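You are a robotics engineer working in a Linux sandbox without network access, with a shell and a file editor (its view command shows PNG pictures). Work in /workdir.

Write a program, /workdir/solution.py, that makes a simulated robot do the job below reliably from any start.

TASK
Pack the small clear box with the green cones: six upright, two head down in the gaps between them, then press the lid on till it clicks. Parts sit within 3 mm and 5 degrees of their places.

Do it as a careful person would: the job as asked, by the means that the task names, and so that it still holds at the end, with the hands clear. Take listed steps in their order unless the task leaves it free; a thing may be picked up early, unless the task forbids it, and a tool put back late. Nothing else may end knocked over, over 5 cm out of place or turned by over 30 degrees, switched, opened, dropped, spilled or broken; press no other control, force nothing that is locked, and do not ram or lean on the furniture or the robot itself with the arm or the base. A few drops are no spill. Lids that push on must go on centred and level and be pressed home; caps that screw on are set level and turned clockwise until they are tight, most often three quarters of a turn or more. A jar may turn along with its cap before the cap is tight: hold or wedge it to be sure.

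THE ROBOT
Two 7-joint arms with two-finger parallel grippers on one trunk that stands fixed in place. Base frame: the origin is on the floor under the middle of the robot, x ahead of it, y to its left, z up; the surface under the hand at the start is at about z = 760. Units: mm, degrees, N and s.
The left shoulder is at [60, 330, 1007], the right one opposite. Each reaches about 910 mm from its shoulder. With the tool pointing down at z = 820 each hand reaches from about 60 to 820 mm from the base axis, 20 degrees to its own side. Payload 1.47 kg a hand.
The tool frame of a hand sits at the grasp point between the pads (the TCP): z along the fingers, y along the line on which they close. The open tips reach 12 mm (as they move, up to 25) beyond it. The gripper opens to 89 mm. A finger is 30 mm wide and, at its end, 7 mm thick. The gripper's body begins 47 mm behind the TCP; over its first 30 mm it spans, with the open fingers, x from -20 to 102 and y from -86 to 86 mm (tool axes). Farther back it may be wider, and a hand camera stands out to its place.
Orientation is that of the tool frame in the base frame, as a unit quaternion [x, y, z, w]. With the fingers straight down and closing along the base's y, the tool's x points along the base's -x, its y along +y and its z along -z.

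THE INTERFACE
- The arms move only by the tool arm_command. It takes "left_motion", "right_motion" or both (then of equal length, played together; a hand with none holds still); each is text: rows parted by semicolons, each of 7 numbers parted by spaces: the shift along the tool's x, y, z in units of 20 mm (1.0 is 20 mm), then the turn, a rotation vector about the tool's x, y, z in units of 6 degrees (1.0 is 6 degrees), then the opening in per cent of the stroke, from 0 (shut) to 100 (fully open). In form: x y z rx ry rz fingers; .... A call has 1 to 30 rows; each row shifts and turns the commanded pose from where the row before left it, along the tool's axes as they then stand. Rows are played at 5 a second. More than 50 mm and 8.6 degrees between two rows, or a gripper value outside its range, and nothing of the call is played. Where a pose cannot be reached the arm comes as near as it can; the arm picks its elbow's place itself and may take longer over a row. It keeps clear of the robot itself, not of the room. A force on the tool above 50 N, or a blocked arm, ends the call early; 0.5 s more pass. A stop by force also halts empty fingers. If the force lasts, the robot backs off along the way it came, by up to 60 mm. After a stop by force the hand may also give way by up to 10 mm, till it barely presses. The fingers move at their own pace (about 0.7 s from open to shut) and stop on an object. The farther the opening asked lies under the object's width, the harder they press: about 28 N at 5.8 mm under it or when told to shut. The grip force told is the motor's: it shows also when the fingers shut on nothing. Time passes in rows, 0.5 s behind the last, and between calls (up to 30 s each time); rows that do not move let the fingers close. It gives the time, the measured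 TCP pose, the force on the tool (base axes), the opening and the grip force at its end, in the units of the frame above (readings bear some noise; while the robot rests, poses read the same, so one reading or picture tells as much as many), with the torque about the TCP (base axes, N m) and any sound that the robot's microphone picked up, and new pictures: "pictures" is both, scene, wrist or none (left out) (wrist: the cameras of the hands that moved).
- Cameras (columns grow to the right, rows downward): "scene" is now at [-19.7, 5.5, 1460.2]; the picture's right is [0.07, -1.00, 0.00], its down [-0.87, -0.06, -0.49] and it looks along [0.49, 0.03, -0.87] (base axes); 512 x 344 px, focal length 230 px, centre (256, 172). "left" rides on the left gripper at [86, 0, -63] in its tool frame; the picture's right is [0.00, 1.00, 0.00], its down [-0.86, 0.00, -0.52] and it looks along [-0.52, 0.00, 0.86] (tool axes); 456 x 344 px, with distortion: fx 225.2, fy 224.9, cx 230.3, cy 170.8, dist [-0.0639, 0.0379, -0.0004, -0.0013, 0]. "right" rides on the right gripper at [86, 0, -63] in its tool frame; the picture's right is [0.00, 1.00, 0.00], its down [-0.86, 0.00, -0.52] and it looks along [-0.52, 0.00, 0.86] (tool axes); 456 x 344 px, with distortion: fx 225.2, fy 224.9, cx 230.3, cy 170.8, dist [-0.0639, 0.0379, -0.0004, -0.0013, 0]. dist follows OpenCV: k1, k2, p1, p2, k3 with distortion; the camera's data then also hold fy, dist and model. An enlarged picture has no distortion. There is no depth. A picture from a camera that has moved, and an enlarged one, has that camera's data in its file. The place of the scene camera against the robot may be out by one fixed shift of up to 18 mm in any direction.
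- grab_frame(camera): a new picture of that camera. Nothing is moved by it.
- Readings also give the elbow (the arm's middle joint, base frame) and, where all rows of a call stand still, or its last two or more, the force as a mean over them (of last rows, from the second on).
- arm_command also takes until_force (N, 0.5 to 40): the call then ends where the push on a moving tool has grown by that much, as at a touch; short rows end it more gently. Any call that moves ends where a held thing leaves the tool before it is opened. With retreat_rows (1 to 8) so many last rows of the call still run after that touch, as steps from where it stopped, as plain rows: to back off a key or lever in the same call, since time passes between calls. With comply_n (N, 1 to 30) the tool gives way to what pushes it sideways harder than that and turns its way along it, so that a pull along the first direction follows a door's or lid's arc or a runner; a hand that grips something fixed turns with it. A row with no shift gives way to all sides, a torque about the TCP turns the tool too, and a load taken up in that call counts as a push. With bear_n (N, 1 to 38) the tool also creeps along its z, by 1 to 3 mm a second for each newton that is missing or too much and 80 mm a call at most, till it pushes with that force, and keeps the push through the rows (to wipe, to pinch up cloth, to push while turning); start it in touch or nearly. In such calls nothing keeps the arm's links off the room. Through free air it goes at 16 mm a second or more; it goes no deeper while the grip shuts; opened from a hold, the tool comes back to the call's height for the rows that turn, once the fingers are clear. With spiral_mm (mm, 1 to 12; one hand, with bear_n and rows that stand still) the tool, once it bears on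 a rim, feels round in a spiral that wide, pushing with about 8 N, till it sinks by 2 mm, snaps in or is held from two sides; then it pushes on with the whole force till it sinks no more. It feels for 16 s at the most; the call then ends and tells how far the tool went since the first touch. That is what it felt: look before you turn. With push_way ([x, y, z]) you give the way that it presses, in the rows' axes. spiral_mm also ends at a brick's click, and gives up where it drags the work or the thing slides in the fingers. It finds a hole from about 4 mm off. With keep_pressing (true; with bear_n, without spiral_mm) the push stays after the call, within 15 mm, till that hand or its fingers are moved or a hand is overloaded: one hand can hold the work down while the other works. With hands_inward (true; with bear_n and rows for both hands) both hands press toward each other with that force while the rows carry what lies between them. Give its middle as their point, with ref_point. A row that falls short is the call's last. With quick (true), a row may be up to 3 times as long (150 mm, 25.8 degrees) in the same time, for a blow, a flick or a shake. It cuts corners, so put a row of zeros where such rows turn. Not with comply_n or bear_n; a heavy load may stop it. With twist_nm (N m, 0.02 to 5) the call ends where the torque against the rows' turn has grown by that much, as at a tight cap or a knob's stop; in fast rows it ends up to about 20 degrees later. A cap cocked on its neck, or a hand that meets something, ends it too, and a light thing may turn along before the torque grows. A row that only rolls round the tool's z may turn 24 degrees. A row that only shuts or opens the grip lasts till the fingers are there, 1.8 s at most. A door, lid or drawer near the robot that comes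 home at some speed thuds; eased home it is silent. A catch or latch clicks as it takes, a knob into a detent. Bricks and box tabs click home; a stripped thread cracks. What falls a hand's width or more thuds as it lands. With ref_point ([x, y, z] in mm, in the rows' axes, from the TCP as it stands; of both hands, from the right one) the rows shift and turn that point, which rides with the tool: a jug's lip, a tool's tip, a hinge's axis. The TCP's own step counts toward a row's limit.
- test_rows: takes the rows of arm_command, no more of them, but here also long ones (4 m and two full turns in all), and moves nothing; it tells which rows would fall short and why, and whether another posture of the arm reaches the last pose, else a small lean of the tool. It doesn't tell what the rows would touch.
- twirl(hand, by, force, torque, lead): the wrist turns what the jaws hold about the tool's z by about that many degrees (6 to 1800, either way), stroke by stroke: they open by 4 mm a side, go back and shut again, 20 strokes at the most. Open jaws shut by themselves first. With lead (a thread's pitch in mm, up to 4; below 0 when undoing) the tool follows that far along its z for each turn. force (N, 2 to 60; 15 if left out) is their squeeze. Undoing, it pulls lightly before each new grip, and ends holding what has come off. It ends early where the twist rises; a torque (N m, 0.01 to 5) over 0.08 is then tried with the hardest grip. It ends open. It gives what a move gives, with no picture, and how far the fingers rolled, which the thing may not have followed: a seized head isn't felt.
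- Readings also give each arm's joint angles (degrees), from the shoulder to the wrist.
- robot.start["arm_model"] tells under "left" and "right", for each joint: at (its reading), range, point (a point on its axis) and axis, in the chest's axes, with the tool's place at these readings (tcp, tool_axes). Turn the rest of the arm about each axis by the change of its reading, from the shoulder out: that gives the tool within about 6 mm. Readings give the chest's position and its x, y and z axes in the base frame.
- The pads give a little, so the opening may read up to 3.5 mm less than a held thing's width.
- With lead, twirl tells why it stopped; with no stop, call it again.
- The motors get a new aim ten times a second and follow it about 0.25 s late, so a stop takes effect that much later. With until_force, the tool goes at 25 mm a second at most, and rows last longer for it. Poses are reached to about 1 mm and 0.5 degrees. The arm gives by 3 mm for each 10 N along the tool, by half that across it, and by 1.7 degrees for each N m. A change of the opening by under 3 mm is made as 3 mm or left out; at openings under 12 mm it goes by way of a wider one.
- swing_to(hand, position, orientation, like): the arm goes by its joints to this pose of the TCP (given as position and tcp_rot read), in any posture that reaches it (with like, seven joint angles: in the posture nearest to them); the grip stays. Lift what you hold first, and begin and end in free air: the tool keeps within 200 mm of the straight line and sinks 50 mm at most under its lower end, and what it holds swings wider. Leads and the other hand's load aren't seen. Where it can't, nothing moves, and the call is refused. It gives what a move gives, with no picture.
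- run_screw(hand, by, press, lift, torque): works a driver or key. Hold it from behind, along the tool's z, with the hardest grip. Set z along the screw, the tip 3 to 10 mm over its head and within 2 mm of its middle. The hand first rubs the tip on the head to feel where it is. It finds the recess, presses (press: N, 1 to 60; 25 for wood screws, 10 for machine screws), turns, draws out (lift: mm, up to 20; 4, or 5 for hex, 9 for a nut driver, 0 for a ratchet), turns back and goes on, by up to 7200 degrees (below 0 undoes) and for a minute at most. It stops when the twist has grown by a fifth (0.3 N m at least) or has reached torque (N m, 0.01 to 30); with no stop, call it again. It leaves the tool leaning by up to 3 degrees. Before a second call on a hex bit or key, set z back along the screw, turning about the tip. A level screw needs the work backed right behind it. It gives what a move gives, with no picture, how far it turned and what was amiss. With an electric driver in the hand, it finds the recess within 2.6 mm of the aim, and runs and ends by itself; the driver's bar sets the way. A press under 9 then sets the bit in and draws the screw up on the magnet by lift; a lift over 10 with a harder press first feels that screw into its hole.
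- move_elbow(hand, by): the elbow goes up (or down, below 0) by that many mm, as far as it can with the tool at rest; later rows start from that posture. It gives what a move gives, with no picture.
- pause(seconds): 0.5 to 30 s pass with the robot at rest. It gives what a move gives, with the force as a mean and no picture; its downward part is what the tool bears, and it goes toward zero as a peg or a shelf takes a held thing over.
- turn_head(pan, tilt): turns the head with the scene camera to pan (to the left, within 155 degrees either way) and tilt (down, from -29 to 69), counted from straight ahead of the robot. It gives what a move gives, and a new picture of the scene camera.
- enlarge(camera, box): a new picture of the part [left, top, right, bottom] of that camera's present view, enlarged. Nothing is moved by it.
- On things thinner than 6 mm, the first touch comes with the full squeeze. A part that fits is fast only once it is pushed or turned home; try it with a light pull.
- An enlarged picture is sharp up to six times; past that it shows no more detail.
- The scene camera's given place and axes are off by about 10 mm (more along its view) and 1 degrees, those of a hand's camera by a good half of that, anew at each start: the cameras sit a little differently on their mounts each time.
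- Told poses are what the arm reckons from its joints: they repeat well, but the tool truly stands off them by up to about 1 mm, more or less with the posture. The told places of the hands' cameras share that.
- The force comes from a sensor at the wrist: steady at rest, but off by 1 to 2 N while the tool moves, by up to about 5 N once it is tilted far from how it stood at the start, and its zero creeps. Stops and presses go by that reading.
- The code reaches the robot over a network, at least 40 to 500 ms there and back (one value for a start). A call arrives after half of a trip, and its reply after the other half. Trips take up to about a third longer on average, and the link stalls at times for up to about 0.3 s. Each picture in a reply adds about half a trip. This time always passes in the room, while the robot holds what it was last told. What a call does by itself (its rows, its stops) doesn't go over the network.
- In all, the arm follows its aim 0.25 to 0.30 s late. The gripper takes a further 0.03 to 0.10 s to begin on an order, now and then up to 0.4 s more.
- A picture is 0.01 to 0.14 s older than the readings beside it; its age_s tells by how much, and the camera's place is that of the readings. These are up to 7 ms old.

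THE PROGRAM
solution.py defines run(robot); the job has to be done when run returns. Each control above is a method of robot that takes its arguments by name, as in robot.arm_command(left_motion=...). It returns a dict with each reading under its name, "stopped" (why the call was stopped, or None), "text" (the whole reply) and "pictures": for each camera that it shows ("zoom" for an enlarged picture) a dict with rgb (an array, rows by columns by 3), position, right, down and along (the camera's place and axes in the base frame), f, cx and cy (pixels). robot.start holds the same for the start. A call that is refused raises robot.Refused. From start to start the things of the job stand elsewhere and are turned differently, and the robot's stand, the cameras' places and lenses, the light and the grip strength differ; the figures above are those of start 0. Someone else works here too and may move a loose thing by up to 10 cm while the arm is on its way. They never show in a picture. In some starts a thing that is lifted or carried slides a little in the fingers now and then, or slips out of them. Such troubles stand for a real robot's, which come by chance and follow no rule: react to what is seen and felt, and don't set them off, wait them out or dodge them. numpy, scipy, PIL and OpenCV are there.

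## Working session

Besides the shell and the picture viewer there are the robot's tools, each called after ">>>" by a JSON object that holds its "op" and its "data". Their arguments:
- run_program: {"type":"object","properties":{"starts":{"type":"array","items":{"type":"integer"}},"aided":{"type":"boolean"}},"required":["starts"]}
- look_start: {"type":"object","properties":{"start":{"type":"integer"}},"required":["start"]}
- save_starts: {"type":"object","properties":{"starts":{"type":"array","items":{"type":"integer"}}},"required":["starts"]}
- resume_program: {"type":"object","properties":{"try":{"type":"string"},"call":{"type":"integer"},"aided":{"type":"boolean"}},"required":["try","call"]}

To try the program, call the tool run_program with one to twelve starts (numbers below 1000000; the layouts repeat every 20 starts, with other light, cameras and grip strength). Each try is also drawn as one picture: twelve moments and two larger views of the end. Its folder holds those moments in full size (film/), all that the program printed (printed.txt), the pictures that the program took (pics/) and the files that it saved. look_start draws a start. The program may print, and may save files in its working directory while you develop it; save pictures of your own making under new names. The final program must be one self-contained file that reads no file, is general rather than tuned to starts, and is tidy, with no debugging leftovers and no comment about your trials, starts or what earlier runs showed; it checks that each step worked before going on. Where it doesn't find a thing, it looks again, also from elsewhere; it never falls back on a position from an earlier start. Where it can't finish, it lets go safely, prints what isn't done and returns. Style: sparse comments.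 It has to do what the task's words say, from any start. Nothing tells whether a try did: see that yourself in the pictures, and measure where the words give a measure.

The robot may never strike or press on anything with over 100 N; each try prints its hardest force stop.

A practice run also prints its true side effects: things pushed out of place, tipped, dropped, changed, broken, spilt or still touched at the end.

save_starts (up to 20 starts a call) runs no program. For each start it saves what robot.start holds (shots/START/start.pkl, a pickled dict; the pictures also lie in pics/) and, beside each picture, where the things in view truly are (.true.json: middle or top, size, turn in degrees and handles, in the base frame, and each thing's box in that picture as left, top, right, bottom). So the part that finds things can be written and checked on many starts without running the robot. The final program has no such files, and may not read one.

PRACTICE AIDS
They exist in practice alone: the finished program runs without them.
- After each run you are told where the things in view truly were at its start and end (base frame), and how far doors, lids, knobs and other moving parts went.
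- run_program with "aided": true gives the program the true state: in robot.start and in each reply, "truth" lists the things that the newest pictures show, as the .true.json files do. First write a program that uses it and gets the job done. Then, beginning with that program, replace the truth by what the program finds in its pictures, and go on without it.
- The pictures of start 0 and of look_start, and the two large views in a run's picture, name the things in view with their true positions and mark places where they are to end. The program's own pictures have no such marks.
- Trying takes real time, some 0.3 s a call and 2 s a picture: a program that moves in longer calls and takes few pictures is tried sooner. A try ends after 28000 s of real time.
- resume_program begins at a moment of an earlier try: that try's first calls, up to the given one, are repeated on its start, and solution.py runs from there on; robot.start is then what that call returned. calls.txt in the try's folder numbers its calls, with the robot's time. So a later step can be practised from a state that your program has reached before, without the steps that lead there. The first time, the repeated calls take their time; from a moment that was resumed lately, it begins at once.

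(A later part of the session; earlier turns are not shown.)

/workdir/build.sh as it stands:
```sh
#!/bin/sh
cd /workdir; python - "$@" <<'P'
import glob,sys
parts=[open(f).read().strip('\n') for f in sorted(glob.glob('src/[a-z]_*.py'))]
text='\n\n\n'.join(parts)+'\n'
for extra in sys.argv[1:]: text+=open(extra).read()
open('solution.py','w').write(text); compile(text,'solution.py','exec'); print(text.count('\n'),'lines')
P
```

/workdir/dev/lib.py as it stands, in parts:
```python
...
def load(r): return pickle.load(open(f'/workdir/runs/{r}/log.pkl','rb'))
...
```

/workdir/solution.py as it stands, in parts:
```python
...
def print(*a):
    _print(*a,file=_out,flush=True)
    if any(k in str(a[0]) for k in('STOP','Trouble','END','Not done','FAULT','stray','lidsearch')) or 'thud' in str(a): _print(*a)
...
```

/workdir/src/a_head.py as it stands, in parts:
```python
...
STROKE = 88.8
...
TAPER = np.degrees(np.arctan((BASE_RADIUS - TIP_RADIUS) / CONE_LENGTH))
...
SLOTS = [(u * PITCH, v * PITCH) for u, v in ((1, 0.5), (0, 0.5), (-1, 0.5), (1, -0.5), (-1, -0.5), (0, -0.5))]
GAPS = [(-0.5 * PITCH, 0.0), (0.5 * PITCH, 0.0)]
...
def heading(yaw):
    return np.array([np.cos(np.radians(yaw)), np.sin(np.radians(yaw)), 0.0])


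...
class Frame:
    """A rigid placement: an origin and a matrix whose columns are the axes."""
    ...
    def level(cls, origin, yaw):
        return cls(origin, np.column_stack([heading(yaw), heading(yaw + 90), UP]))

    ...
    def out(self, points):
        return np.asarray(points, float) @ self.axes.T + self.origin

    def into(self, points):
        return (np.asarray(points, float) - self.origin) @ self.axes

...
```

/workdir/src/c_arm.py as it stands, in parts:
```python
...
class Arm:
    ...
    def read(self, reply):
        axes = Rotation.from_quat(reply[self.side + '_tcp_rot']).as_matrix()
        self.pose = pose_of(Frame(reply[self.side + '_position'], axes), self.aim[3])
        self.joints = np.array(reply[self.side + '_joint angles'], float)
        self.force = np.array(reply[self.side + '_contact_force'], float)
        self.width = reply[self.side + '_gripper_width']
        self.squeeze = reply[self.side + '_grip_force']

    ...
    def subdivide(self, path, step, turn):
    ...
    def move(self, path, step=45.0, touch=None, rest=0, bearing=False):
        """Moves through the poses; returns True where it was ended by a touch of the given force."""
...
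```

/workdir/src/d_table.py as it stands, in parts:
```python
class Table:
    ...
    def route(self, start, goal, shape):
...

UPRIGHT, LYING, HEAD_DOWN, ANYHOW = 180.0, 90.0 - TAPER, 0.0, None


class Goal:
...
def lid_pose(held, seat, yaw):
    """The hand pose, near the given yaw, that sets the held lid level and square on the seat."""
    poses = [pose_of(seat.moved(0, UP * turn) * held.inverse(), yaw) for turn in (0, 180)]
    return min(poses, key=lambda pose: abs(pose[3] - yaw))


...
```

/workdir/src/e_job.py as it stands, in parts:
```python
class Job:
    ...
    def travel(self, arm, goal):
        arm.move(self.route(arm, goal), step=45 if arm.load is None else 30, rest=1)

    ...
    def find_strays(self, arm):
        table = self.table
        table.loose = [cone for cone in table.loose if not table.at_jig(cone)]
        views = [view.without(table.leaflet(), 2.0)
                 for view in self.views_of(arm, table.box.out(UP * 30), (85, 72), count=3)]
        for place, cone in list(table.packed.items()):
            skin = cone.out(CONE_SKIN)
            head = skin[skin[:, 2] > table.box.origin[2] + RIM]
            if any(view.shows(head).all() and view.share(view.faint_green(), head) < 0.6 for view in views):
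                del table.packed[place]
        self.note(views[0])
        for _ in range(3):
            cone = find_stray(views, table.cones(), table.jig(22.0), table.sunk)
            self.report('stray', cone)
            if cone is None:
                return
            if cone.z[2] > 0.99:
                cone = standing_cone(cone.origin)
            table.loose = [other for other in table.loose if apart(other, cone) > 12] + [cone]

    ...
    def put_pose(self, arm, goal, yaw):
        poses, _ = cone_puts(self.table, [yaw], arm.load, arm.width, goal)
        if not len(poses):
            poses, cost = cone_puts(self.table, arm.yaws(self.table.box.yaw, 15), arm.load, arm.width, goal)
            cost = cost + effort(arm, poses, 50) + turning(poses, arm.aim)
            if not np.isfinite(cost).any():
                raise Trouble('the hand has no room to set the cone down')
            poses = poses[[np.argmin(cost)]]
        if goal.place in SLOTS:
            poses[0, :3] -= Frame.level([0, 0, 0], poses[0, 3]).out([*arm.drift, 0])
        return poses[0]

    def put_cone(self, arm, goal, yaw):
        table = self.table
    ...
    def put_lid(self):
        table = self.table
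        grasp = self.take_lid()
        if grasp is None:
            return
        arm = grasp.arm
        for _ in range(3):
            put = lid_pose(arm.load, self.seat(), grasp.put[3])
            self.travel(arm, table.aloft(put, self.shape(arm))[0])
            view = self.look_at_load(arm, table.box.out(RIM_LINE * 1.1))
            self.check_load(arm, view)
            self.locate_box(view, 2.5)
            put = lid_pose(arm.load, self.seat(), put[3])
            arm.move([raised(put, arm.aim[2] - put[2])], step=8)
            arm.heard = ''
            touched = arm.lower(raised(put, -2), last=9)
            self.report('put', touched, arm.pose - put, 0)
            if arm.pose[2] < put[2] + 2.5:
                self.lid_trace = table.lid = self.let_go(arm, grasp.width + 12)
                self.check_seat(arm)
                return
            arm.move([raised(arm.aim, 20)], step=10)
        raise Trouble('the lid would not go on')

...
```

```bash
cd /workdir; for s in 4 5; do echo == $s; cut -c1-190 runs/020_start$s/report.txt | tail -32; done; for s in 7 11; do echo == $s; cut -c1-190 runs/020_start$s/report.txt | tail -22; done
```

```text
== 4
[111 158s p31] move [ -25.9 -164.8   19.6] tilt 0 -> [-22.8 -11.4   9.5] 180.0 left [10.1  0. ] [10.1  0. ] w 10.4/23.4 cost 0.0
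[119 171s p33] load w10.6/28N moved [0.2 0.1 0.4] lean 1.5 ag 0.97 truth-est [-0.2 -0.  -0.8] tilt 1 est 2
[121 174s p34] load w10.6/28N moved [-0.1  0.1 -0. ] lean 0.1 ag 0.47 truth-est [ 0.3  0.  -0.8] tilt 2 est 1
[124 179s p34] put True [ 0.2 -0.3  0.8  0.   0.1 -0.1] fall 0.0 pose left [10.1 -1.4]
[129 185s p35] inspect 0.5,0.3 0.9,-0.1 0.9,-0.3 -0.0,0.8 -0.1,0.2 - - - loose 3 drift [-0.5 -0.4]
[130 185s p35] move [-173.7  -53.7   20. ] tilt 0 -> [  0.  -11.4   9.5] 180.0 left [25.2  0. ] [10.2  0. ] w 9.9/22.9 cost 0.9
[138 198s p37] load w9.5/28N moved [ 0.3 -0.2  0. ] lean -0.1 ag 0.78 truth-est [ 0.7  0.4 -0.8] tilt 1 est 0
[140 201s p38] load w9.5/28N moved [ 0.1 -0.   0.1] lean -0.0 ag 0.58 truth-est [ 0.2  0.2 -1.2] tilt 1 est 0
[143 207s p38] put True [ 0.3 -0.9  0.4  0.1 -0.1  0.1] fall 0.0 pose left [10.3  0.1]
[148 212s p39] inspect 0.5,0.2 0.9,-0.1 0.8,-0.3 0.1,0.8 -0.2,0.2 0.1,-0.3 - - loose 2 drift [-0.5 -0.3]
[149 212s p39] move [124.2 -68.5   6.9] tilt 99 -> [-12.    0.    9.5] 0.0 left [ 87.8 -40. ] [55.2 40.9] w 20.8/25.3 cost 10.5
[157 226s p41] load w20.9/28N moved [-1.4 -0.1  1.4] lean 2.1 ag 0.93 truth-est [ 0.6 -0.3 -0.1] tilt 105 est 101
[159 230s p42] load w20.5/29N moved [-1.3 -0.1 -0.5] lean 0.9 ag 0.19 truth-est [ 0.8 -1.5 -1.3] tilt 173 est 179
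[162 235s p42] put False [ 0.2  0.7  0.1 -0.1 -0.1 -0. ] fall 10.1 pose left [55.1 38.7]
[167 241s p43] inspect 0.6,0.3 0.8,-0.3 0.8,-0.0 0.1,1.0 0.0,0.5 0.4,0.3 0.2,1.5 - loose 1 drift [-0.7 -0.4]
[168 241s p43] move [ 114.3 -122.9    7. ] tilt 99 -> [12.   0.   9.5] 0.0 left [108.6 -40. ] [55.1 40.9] w 20.8/33.8 cost 7.4
[176 256s p45] load w20.9/27N moved [0.3 0.2 0.9] lean -0.2 ag 0.95 truth-est [ 0.8 -0.3 -1.1] tilt 99 est 99
[178 260s p46] load w20.9/28N moved [-0.1  0.   0. ] lean 0.1 ag 0.43 truth-est [ 0.5 -0.4 -1.6] tilt 179 est 180
[181 264s p46] put False [-0.1  0.1  0.1  0.   0.1 -0. ] fall 9.8 pose left [55.1 41.3]
[186 270s p47] inspect 0.5,0.1 0.4,0.1 0.7,0.0 0.1,1.1 0.2,0.7 0.4,0.5 0.3,1.5 -1.4,0.5 loose 0 drift [-0.7 -0.4]
Trouble: the fingers closed on nothing
[207 304s p55] inspect 0.5,0.1 0.4,-0.1 0.8,-0.1 -0.0,0.9 0.0,0.4 0.6,0.2 0.2,1.5 -1.4,0.5 loose 0 drift [-0.7 -0.4]
[216 318s p57] load w46.0/6N moved [ 0.6 -0.3  1.5] lean 0.2 ag 0.95 truth-est [ 0.5  0.2 -1.6] tilt 0 est 1
[218 322s p58] load w52.4/26N moved [ 0.2  0.  -0.7] lean -0.2 ag 0.97 truth-est [ 0.2 -0.8 -0.9] tilt 0 est 0
[221 326s p58] put False [ 0.  -0.4 -1.1 -0.2 -0.1 -0.2] fall 0.0 pose left [ 99.9 -12.1]
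[226 331s p59] lid [-0.2  0.5 34. ] tilt 2.5 yaw 0.1 ag 0.89
   [238 345s] HEARD snap
[238 345s p59] press [ 1.3 -0.5 -2.5] [-2.5  1.5 20.9]
[242 349s p60] lid [-0.7 -0.1 32.7] tilt 2.0 yaw -0.2 ag 0.94
The box is packed and its lid has clicked shut.
END off [0.7 0.7 0.5 0.9 1.  0.3 1.3 2. ] tilt [0, 0, 0, 0, 0, 0, 180, 180] lid [(803, 0)] mine [0.5 0.4 0.8 0.9 0.4 0.6 1.5 1.5]
errors [  9.3  19.9 -11.9  -0.5   0.3  -0.5] [array([ 5.5,  0.5,  1.5, -0. ,  0.3, -0. ]), array([0., 0., 0., 0., 0., 0.])] gap 67.0 real 519s
== 5
   [158 254s] STOP stopped in row 5 (left hand): the held thing left the tool; the comman
Trouble: the held thing left the fingers
[172 279s p51] inspect 0.6,0.0 0.2,0.4 0.4,0.9 -0.2,0.9 -0.2,0.2 - - - loose 3 drift [-1.2 -0.8]
[193 324s p57] move [144.3 -74.8   6.5] tilt 99 -> [   0. -110.    0.] 180.0 right [-112.2  -60. ] [-12.4  39.1] w 13.1/26.1 cost 8.4
[201 337s p59] load w12.7/28N moved [ 0.   0.3 -0.6] lean -0.4 ag 0.94 truth-est [-0.4  0.1 -1.8] tilt 99 est 99
[203 342s p60] load w12.7/28N moved [-0.   0.1 -0. ] lean -0.0 ag 0.39 truth-est [-0.2 -0.9  0. ] tilt 1 est 1
[206 349s p60] put True [ 0.   0.1  0.4 -0.1 -0.1 -0.1] fall 0.0 pose right [-12.4  39.4]
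[212 355s p61] move [   0.1 -110.7   19.9] tilt 0 -> [  0.  -11.4   9.5] 180.0 right [-11.8   0. ] [-11.8   0. ] w 9.8/22.8 cost 0.8
[220 368s p63] load w9.9/28N moved [-0.3 -0.   0.1] lean 1.0 ag 0.92 truth-est [-0.2 -0.6 -1. ] tilt 1 est 1
[222 371s p64] load w9.6/28N moved [-0.1  0.3  0. ] lean 0.1 ag 0.58 truth-est [-0.2 -1.5 -0.6] tilt 0 est 0
[225 377s p64] put True [ 0.5 -0.3  0.  -0.   0.2  0.1] fall 0.0 pose right [-11.8  -0.8]
[230 383s p65] inspect 0.7,-0.4 0.4,-0.0 0.2,0.4 0.3,0.4 -0.1,-0.2 -0.7,0.2 - - loose 2 drift [-0.4  0. ]
[231 383s p65] move [-79.6 -94.9   7. ] tilt 99 -> [-12.    0.    9.5] 0.0 right [17.8 35. ] [-56.7 -45.9] w 20.8/33.8 cost 8.0
[239 399s p67] load w20.8/28N moved [-0.2  0.  -0.1] lean 0.1 ag 0.46 truth-est [ 0.3 -0.9 -0.3] tilt 99 est 99
[241 404s p68] load w20.8/28N moved [-0.2  0.  -0.1] lean 0.0 ag 0.44 truth-est [-0.  -0.4 -0.9] tilt 179 est 180
[244 409s p68] put False [ 0.3 -0.3  0.5  0.2  0.1  0. ] fall 12.6 pose right [-56.6 -45.4]
[249 416s p69] inspect 0.6,-0.5 0.3,-0.1 0.3,0.4 0.3,0.4 -0.1,-0.1 -0.8,0.2 -1.2,-1.0 - loose 1 drift [-0.4  0.2]
[250 416s p69] move [ 113.5 -122.     6.7] tilt 99 -> [12.   0.   9.5] 0.0 right [-92.8  35. ] [-56.7 -45.9] w 20.8/33.8 cost 7.7
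[258 432s p71] load w20.8/28N moved [-1.   0.2 -0.1] lean -0.0 ag 0.93 truth-est [0.  0.4 0.1] tilt 100 est 99
[260 436s p72] load w20.8/28N moved [0. 0. 0.] lean -0.0 ag 0.28 truth-est [-0.3 -0.6 -1. ] tilt 180 est 180
[263 441s p72] put False [-0.3 -0.2 -0.7 -0.   0.1 -0.2] fall 10.8 pose right [-56.8 -46.1]
[268 447s p73] inspect 0.3,-0.6 0.3,-0.2 0.4,0.4 0.1,0.4 -0.3,-0.2 -0.8,0.2 -1.2,-1.0 -0.4,-1.9 loose 0 drift [-0.4  0.2]
[277 462s p75] load w45.6/10N moved [ 0.5  1.1 -0.1] lean 0.3 ag 0.97 truth-est [-0.7  0.4 -0.2] tilt 0 est 1
[279 466s p76] load w52.4/28N moved [ 0.2 -0.  -0.7] lean -0.1 ag 0.97 truth-est [-1.2  0.7 -0.1] tilt 0 est 0
[282 470s p76] put False [ 0.1  0.2 -0.3 -0.  -0.1  0.1] fall 0.0 pose right [-101.9   -0.3]
[287 476s p77] lid [-0.5  0.1 33.8] tilt 0.7 yaw 0.1 ag 0.90
   [297 490s] HEARD snap
[297 490s p77] press [ 0.7  0.7 -2.3] [-3.9 -2.7 14.5]
[301 495s p78] lid [ 0.4 -1.1 33. ] tilt 0.7 yaw 0.2 ag 0.94
The box is packed and its lid has clicked shut.
END off [0.7 0.5 1.8 1.  0.5 1.5 2.  0.7] tilt [0, 0, 180, 0, 0, 0, 180, 0] lid [(803, 0)] mine [0.7 0.3 0.6 0.4 0.3 0.8 1.6 1.9]
errors [-4.8 14.9 16.7  1.2 -0.3  0.5] [array([-4. ,  4.5, -0.8,  0.6,  0.2, -0.2]), array([ 0.5,  3.1,  9.4,  0.4,  0.2, -0.4])] gap 79.0 real 740s
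== 7
[143 203s p38] put True [-0.2  0.4 -0.2  0.2  0.2 -0.1] fall 0.0 pose left [179.8  -0.7]
[148 208s p39] inspect 0.6,0.4 0.8,0.0 -0.0,-0.4 0.2,1.4 -0.2,-1.1 -0.1,0.3 - - loose 2 drift [-0.7 -0.2]
[149 208s p39] move [125.  -68.2   6.7] tilt 99 -> [-12.    0.    9.5] 0.0 left [ 77.8 -40. ] [44.6 40.9] w 20.8/33.8 cost 7.6
[157 222s p41] load w20.9/23N moved [-0.6 -0.5  0.1] lean 0.2 ag 0.96 truth-est [ 1.3  0.6 -0.7] tilt 99 est 99
[159 226s p42] load w20.9/23N moved [-2.6 -0.2  2.5] lean 6.8 ag 0.74 truth-est [ 1.5  0.  -1.1] tilt 172 est 173
[162 231s p42] put False [ 0.3 -0.1  0.3 -0.1 -0.2  0. ] fall 8.1 pose left [44.6 33.7]
[167 237s p43] inspect 0.8,0.4 0.9,-0.3 -0.0,-0.3 0.3,1.3 -0.0,-1.2 0.2,0.2 -0.5,1.0 - loose 1 drift [-0.8 -0.3]
[168 237s p43] move [ 114.1 -123.6    7. ] tilt 99 -> [12.   0.   9.5] 0.0 left [ 97.7 -40. ] [44.6 40.9] w 20.8/33.8 cost 7.9
[176 252s p45] load w20.9/23N moved [-0.3 -0.6  0.4] lean 0.4 ag 0.96 truth-est [0.9 0.3 0.2] tilt 99 est 99
[178 255s p46] load w20.9/23N moved [-0.1 -0.   0.1] lean 0.2 ag 0.59 truth-est [ 1.5  0.1 -0.6] tilt 179 est 179
[181 260s p46] put False [-0.3 -0.1 -0.4 -0.1 -0.1  0.1] fall 10.9 pose left [44.5 40.6]
[186 266s p47] inspect 0.9,0.2 0.8,-0.1 0.0,-0.3 0.3,1.3 0.1,-1.2 0.2,0.3 -0.5,1.0 -1.1,0.2 loose 0 drift [-0.8 -0.3]
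[195 280s p49] load w46.1/9N moved [-0.2 -0.3  0.5] lean 0.3 ag 0.95 truth-est [ 0.2  0.2 -1.5] tilt 0 est 0
[197 283s p50] load w51.9/21N moved [ 0.3  0.  -0.8] lean -0.1 ag 0.98 truth-est [ 0.3 -0.3 -1.3] tilt 0 est 0
[200 286s p50] put False [ 0.1  0.  -1.   0.1 -0.1  0.2] fall 0.0 pose left [89.4 -0.2]
[205 292s p51] lid [ 0.6  0.5 33.6] tilt 0.3 yaw 0.1 ag 0.83
   [214 303s] HEARD snap
[214 303s p51] press [ 0.5 -0.1 -2.7] [-1.1  4.  14.4]
[218 307s p52] lid [ 0.2 -0.  32.2] tilt 0.5 yaw -0.0 ag 0.90
The box is packed and its lid has clicked shut.
END off [1.2 0.9 0.5 0.2 0.9 1.9 0.5 0.9] tilt [0, 0, 0, 0, 0, 0, 180, 180] lid [(803, 0)] mine [0.9 0.8 0.3 1.4 1.2 0.4 1.1 1.2]
errors [-3.5  2.9 -3.6  0.2  0.3 -0. ] [array([ 1. , -1.4,  6.8,  0.6,  0.2, -0.7]), array([0., 0., 0., 0., 0., 0.])] gap 65.0 real 458s
== 11
[144 207s p38] put False [-0.2 -0.5 -0.7 -0.1 -0.1  0. ] fall 0.0 pose left [211.8  -0.9]
[149 212s p39] inspect 0.4,-1.2 0.6,-0.0 -0.4,-0.8 0.8,0.4 -0.1,-0.8 -0.1,-0.4 - - loose 2 drift [-0.5  0.2]
[150 212s p39] move [125.  -69.1   6.7] tilt 99 -> [-12.    0.    9.5] 0.0 left [109.9 -35. ] [-13.1  45.9] w 20.8/33.8 cost 8.6
[158 227s p41] load w20.8/26N moved [-0.  -1.   0.6] lean 0.3 ag 0.96 truth-est [-0.3  1.  -0.9] tilt 99 est 99
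[160 232s p42] load w20.8/26N moved [0. 0. 0.] lean -0.0 ag 0.00 truth-est [ 0.3 -0.  -0.6] tilt 178 est 178
[163 237s p42] put False [ 0.1 -0.1  0.4  0.4 -0.2 -0.4] fall 11.6 pose left [-12.6  45.4]
[168 244s p43] inspect 0.3,-0.8 0.5,0.2 0.1,-0.4 0.7,0.7 -0.0,-0.3 -0.1,-0.1 0.1,0.6 - loose 1 drift [-0.3  0.2]
[169 244s p43] move [ 114.5 -122.9    7.2] tilt 99 -> [12.   0.   9.5] 0.0 left [130.4 -30. ] [47.  50.9] w 20.8/33.8 cost 10.0
[177 258s p45] load w20.8/26N moved [-0.  -0.5  0.2] lean -0.1 ag 0.95 truth-est [-0.4  0.5 -0.5] tilt 99 est 99
[179 263s p46] load w20.8/26N moved [0. 0. 0.] lean -0.0 ag 0.00 truth-est [ 0.9  0.8 -0.1] tilt 180 est 179
[182 268s p46] put False [ 0.3  0.2  0.3  0.2  0.1 -0.1] fall 17.8 pose left [47.2 51. ]
[187 274s p47] inspect 0.1,-0.9 0.6,0.2 0.1,-0.4 0.6,0.7 0.1,-0.4 0.1,-0.1 0.1,0.5 -0.7,-0.3 loose 0 drift [-0.3  0.2]
[196 288s p49] load w45.9/8N moved [ 1.  -0.7  1.2] lean 0.4 ag 0.90 truth-est [-0.4 -0.1 -0.5] tilt 0 est 1
[198 292s p50] load w52.1/23N moved [-0.1 -0.  -0.5] lean 0.3 ag 0.92 truth-est [-0.7  0.4 -0. ] tilt 1 est 0
[201 296s p50] put True [-0.2 -0.9  2.3 -0.2 -0.2 -0.2] fall 0.0 pose left [122.4 -36.7]
[206 301s p51] lid [ 0.6 -1.  33.7] tilt 0.7 yaw 0.0 ag 0.96
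   [221 318s] HEARD snap
[221 318s p51] press [ 0.4  0.4 -2.4] [-4.8  4.6 24.4]
[225 323s p52] lid [ 0.1 -0.8 32.6] tilt 0.8 yaw 0.2 ag 0.98
The box is packed and its lid has clicked shut.
END off [1.7 1.6 0.7 1.2 1.6 1.4 0.9 0.9] tilt [0, 0, 0, 0, 0, 0, 180, 180] lid [(803, 0)] mine [0.9 0.6 0.4 0.9 0.4 0.1 0.5 0.8]
errors [14.7  9.6 27.6 -0.5 -0.  -0.1] [array([ 4.1, -6.2,  4.3,  0.4, -0. , -0.3]), array([0., 0., 0., 0., 0., 0.])] gap 67.0 real 493s
```

```bash
cd /workdir && sed -n 186,200p runs/020_start4/calls.txt; cat > dev/probe3.py <<'E'
def run(robot):
    s=robot.start
    print(s['left_gripper_width'],s['left_grip_force'],s['left_position'],s['text'][-300:])
    for k in range(2):
        s=robot.pause(seconds=0.5); print(s['left_gripper_width'],s['left_grip_force'])
E
cp dev/probe3.py solution.py
```

```text
186 270.6 s enlarge
187 272.4 s test_rows
188 276.4 s arm_command
189 276.5 s enlarge
190 277.5 s arm_command
191 279.6 s arm_command
192 281.6 s arm_command
193 283.1 s arm_command
194 284.1 s arm_command
195 285.2 s arm_command
196 291.8 s arm_command
197 293.3 s arm_command
198 294.6 s swing_to
199 294.7 s enlarge
200 295.5 s enlarge
```

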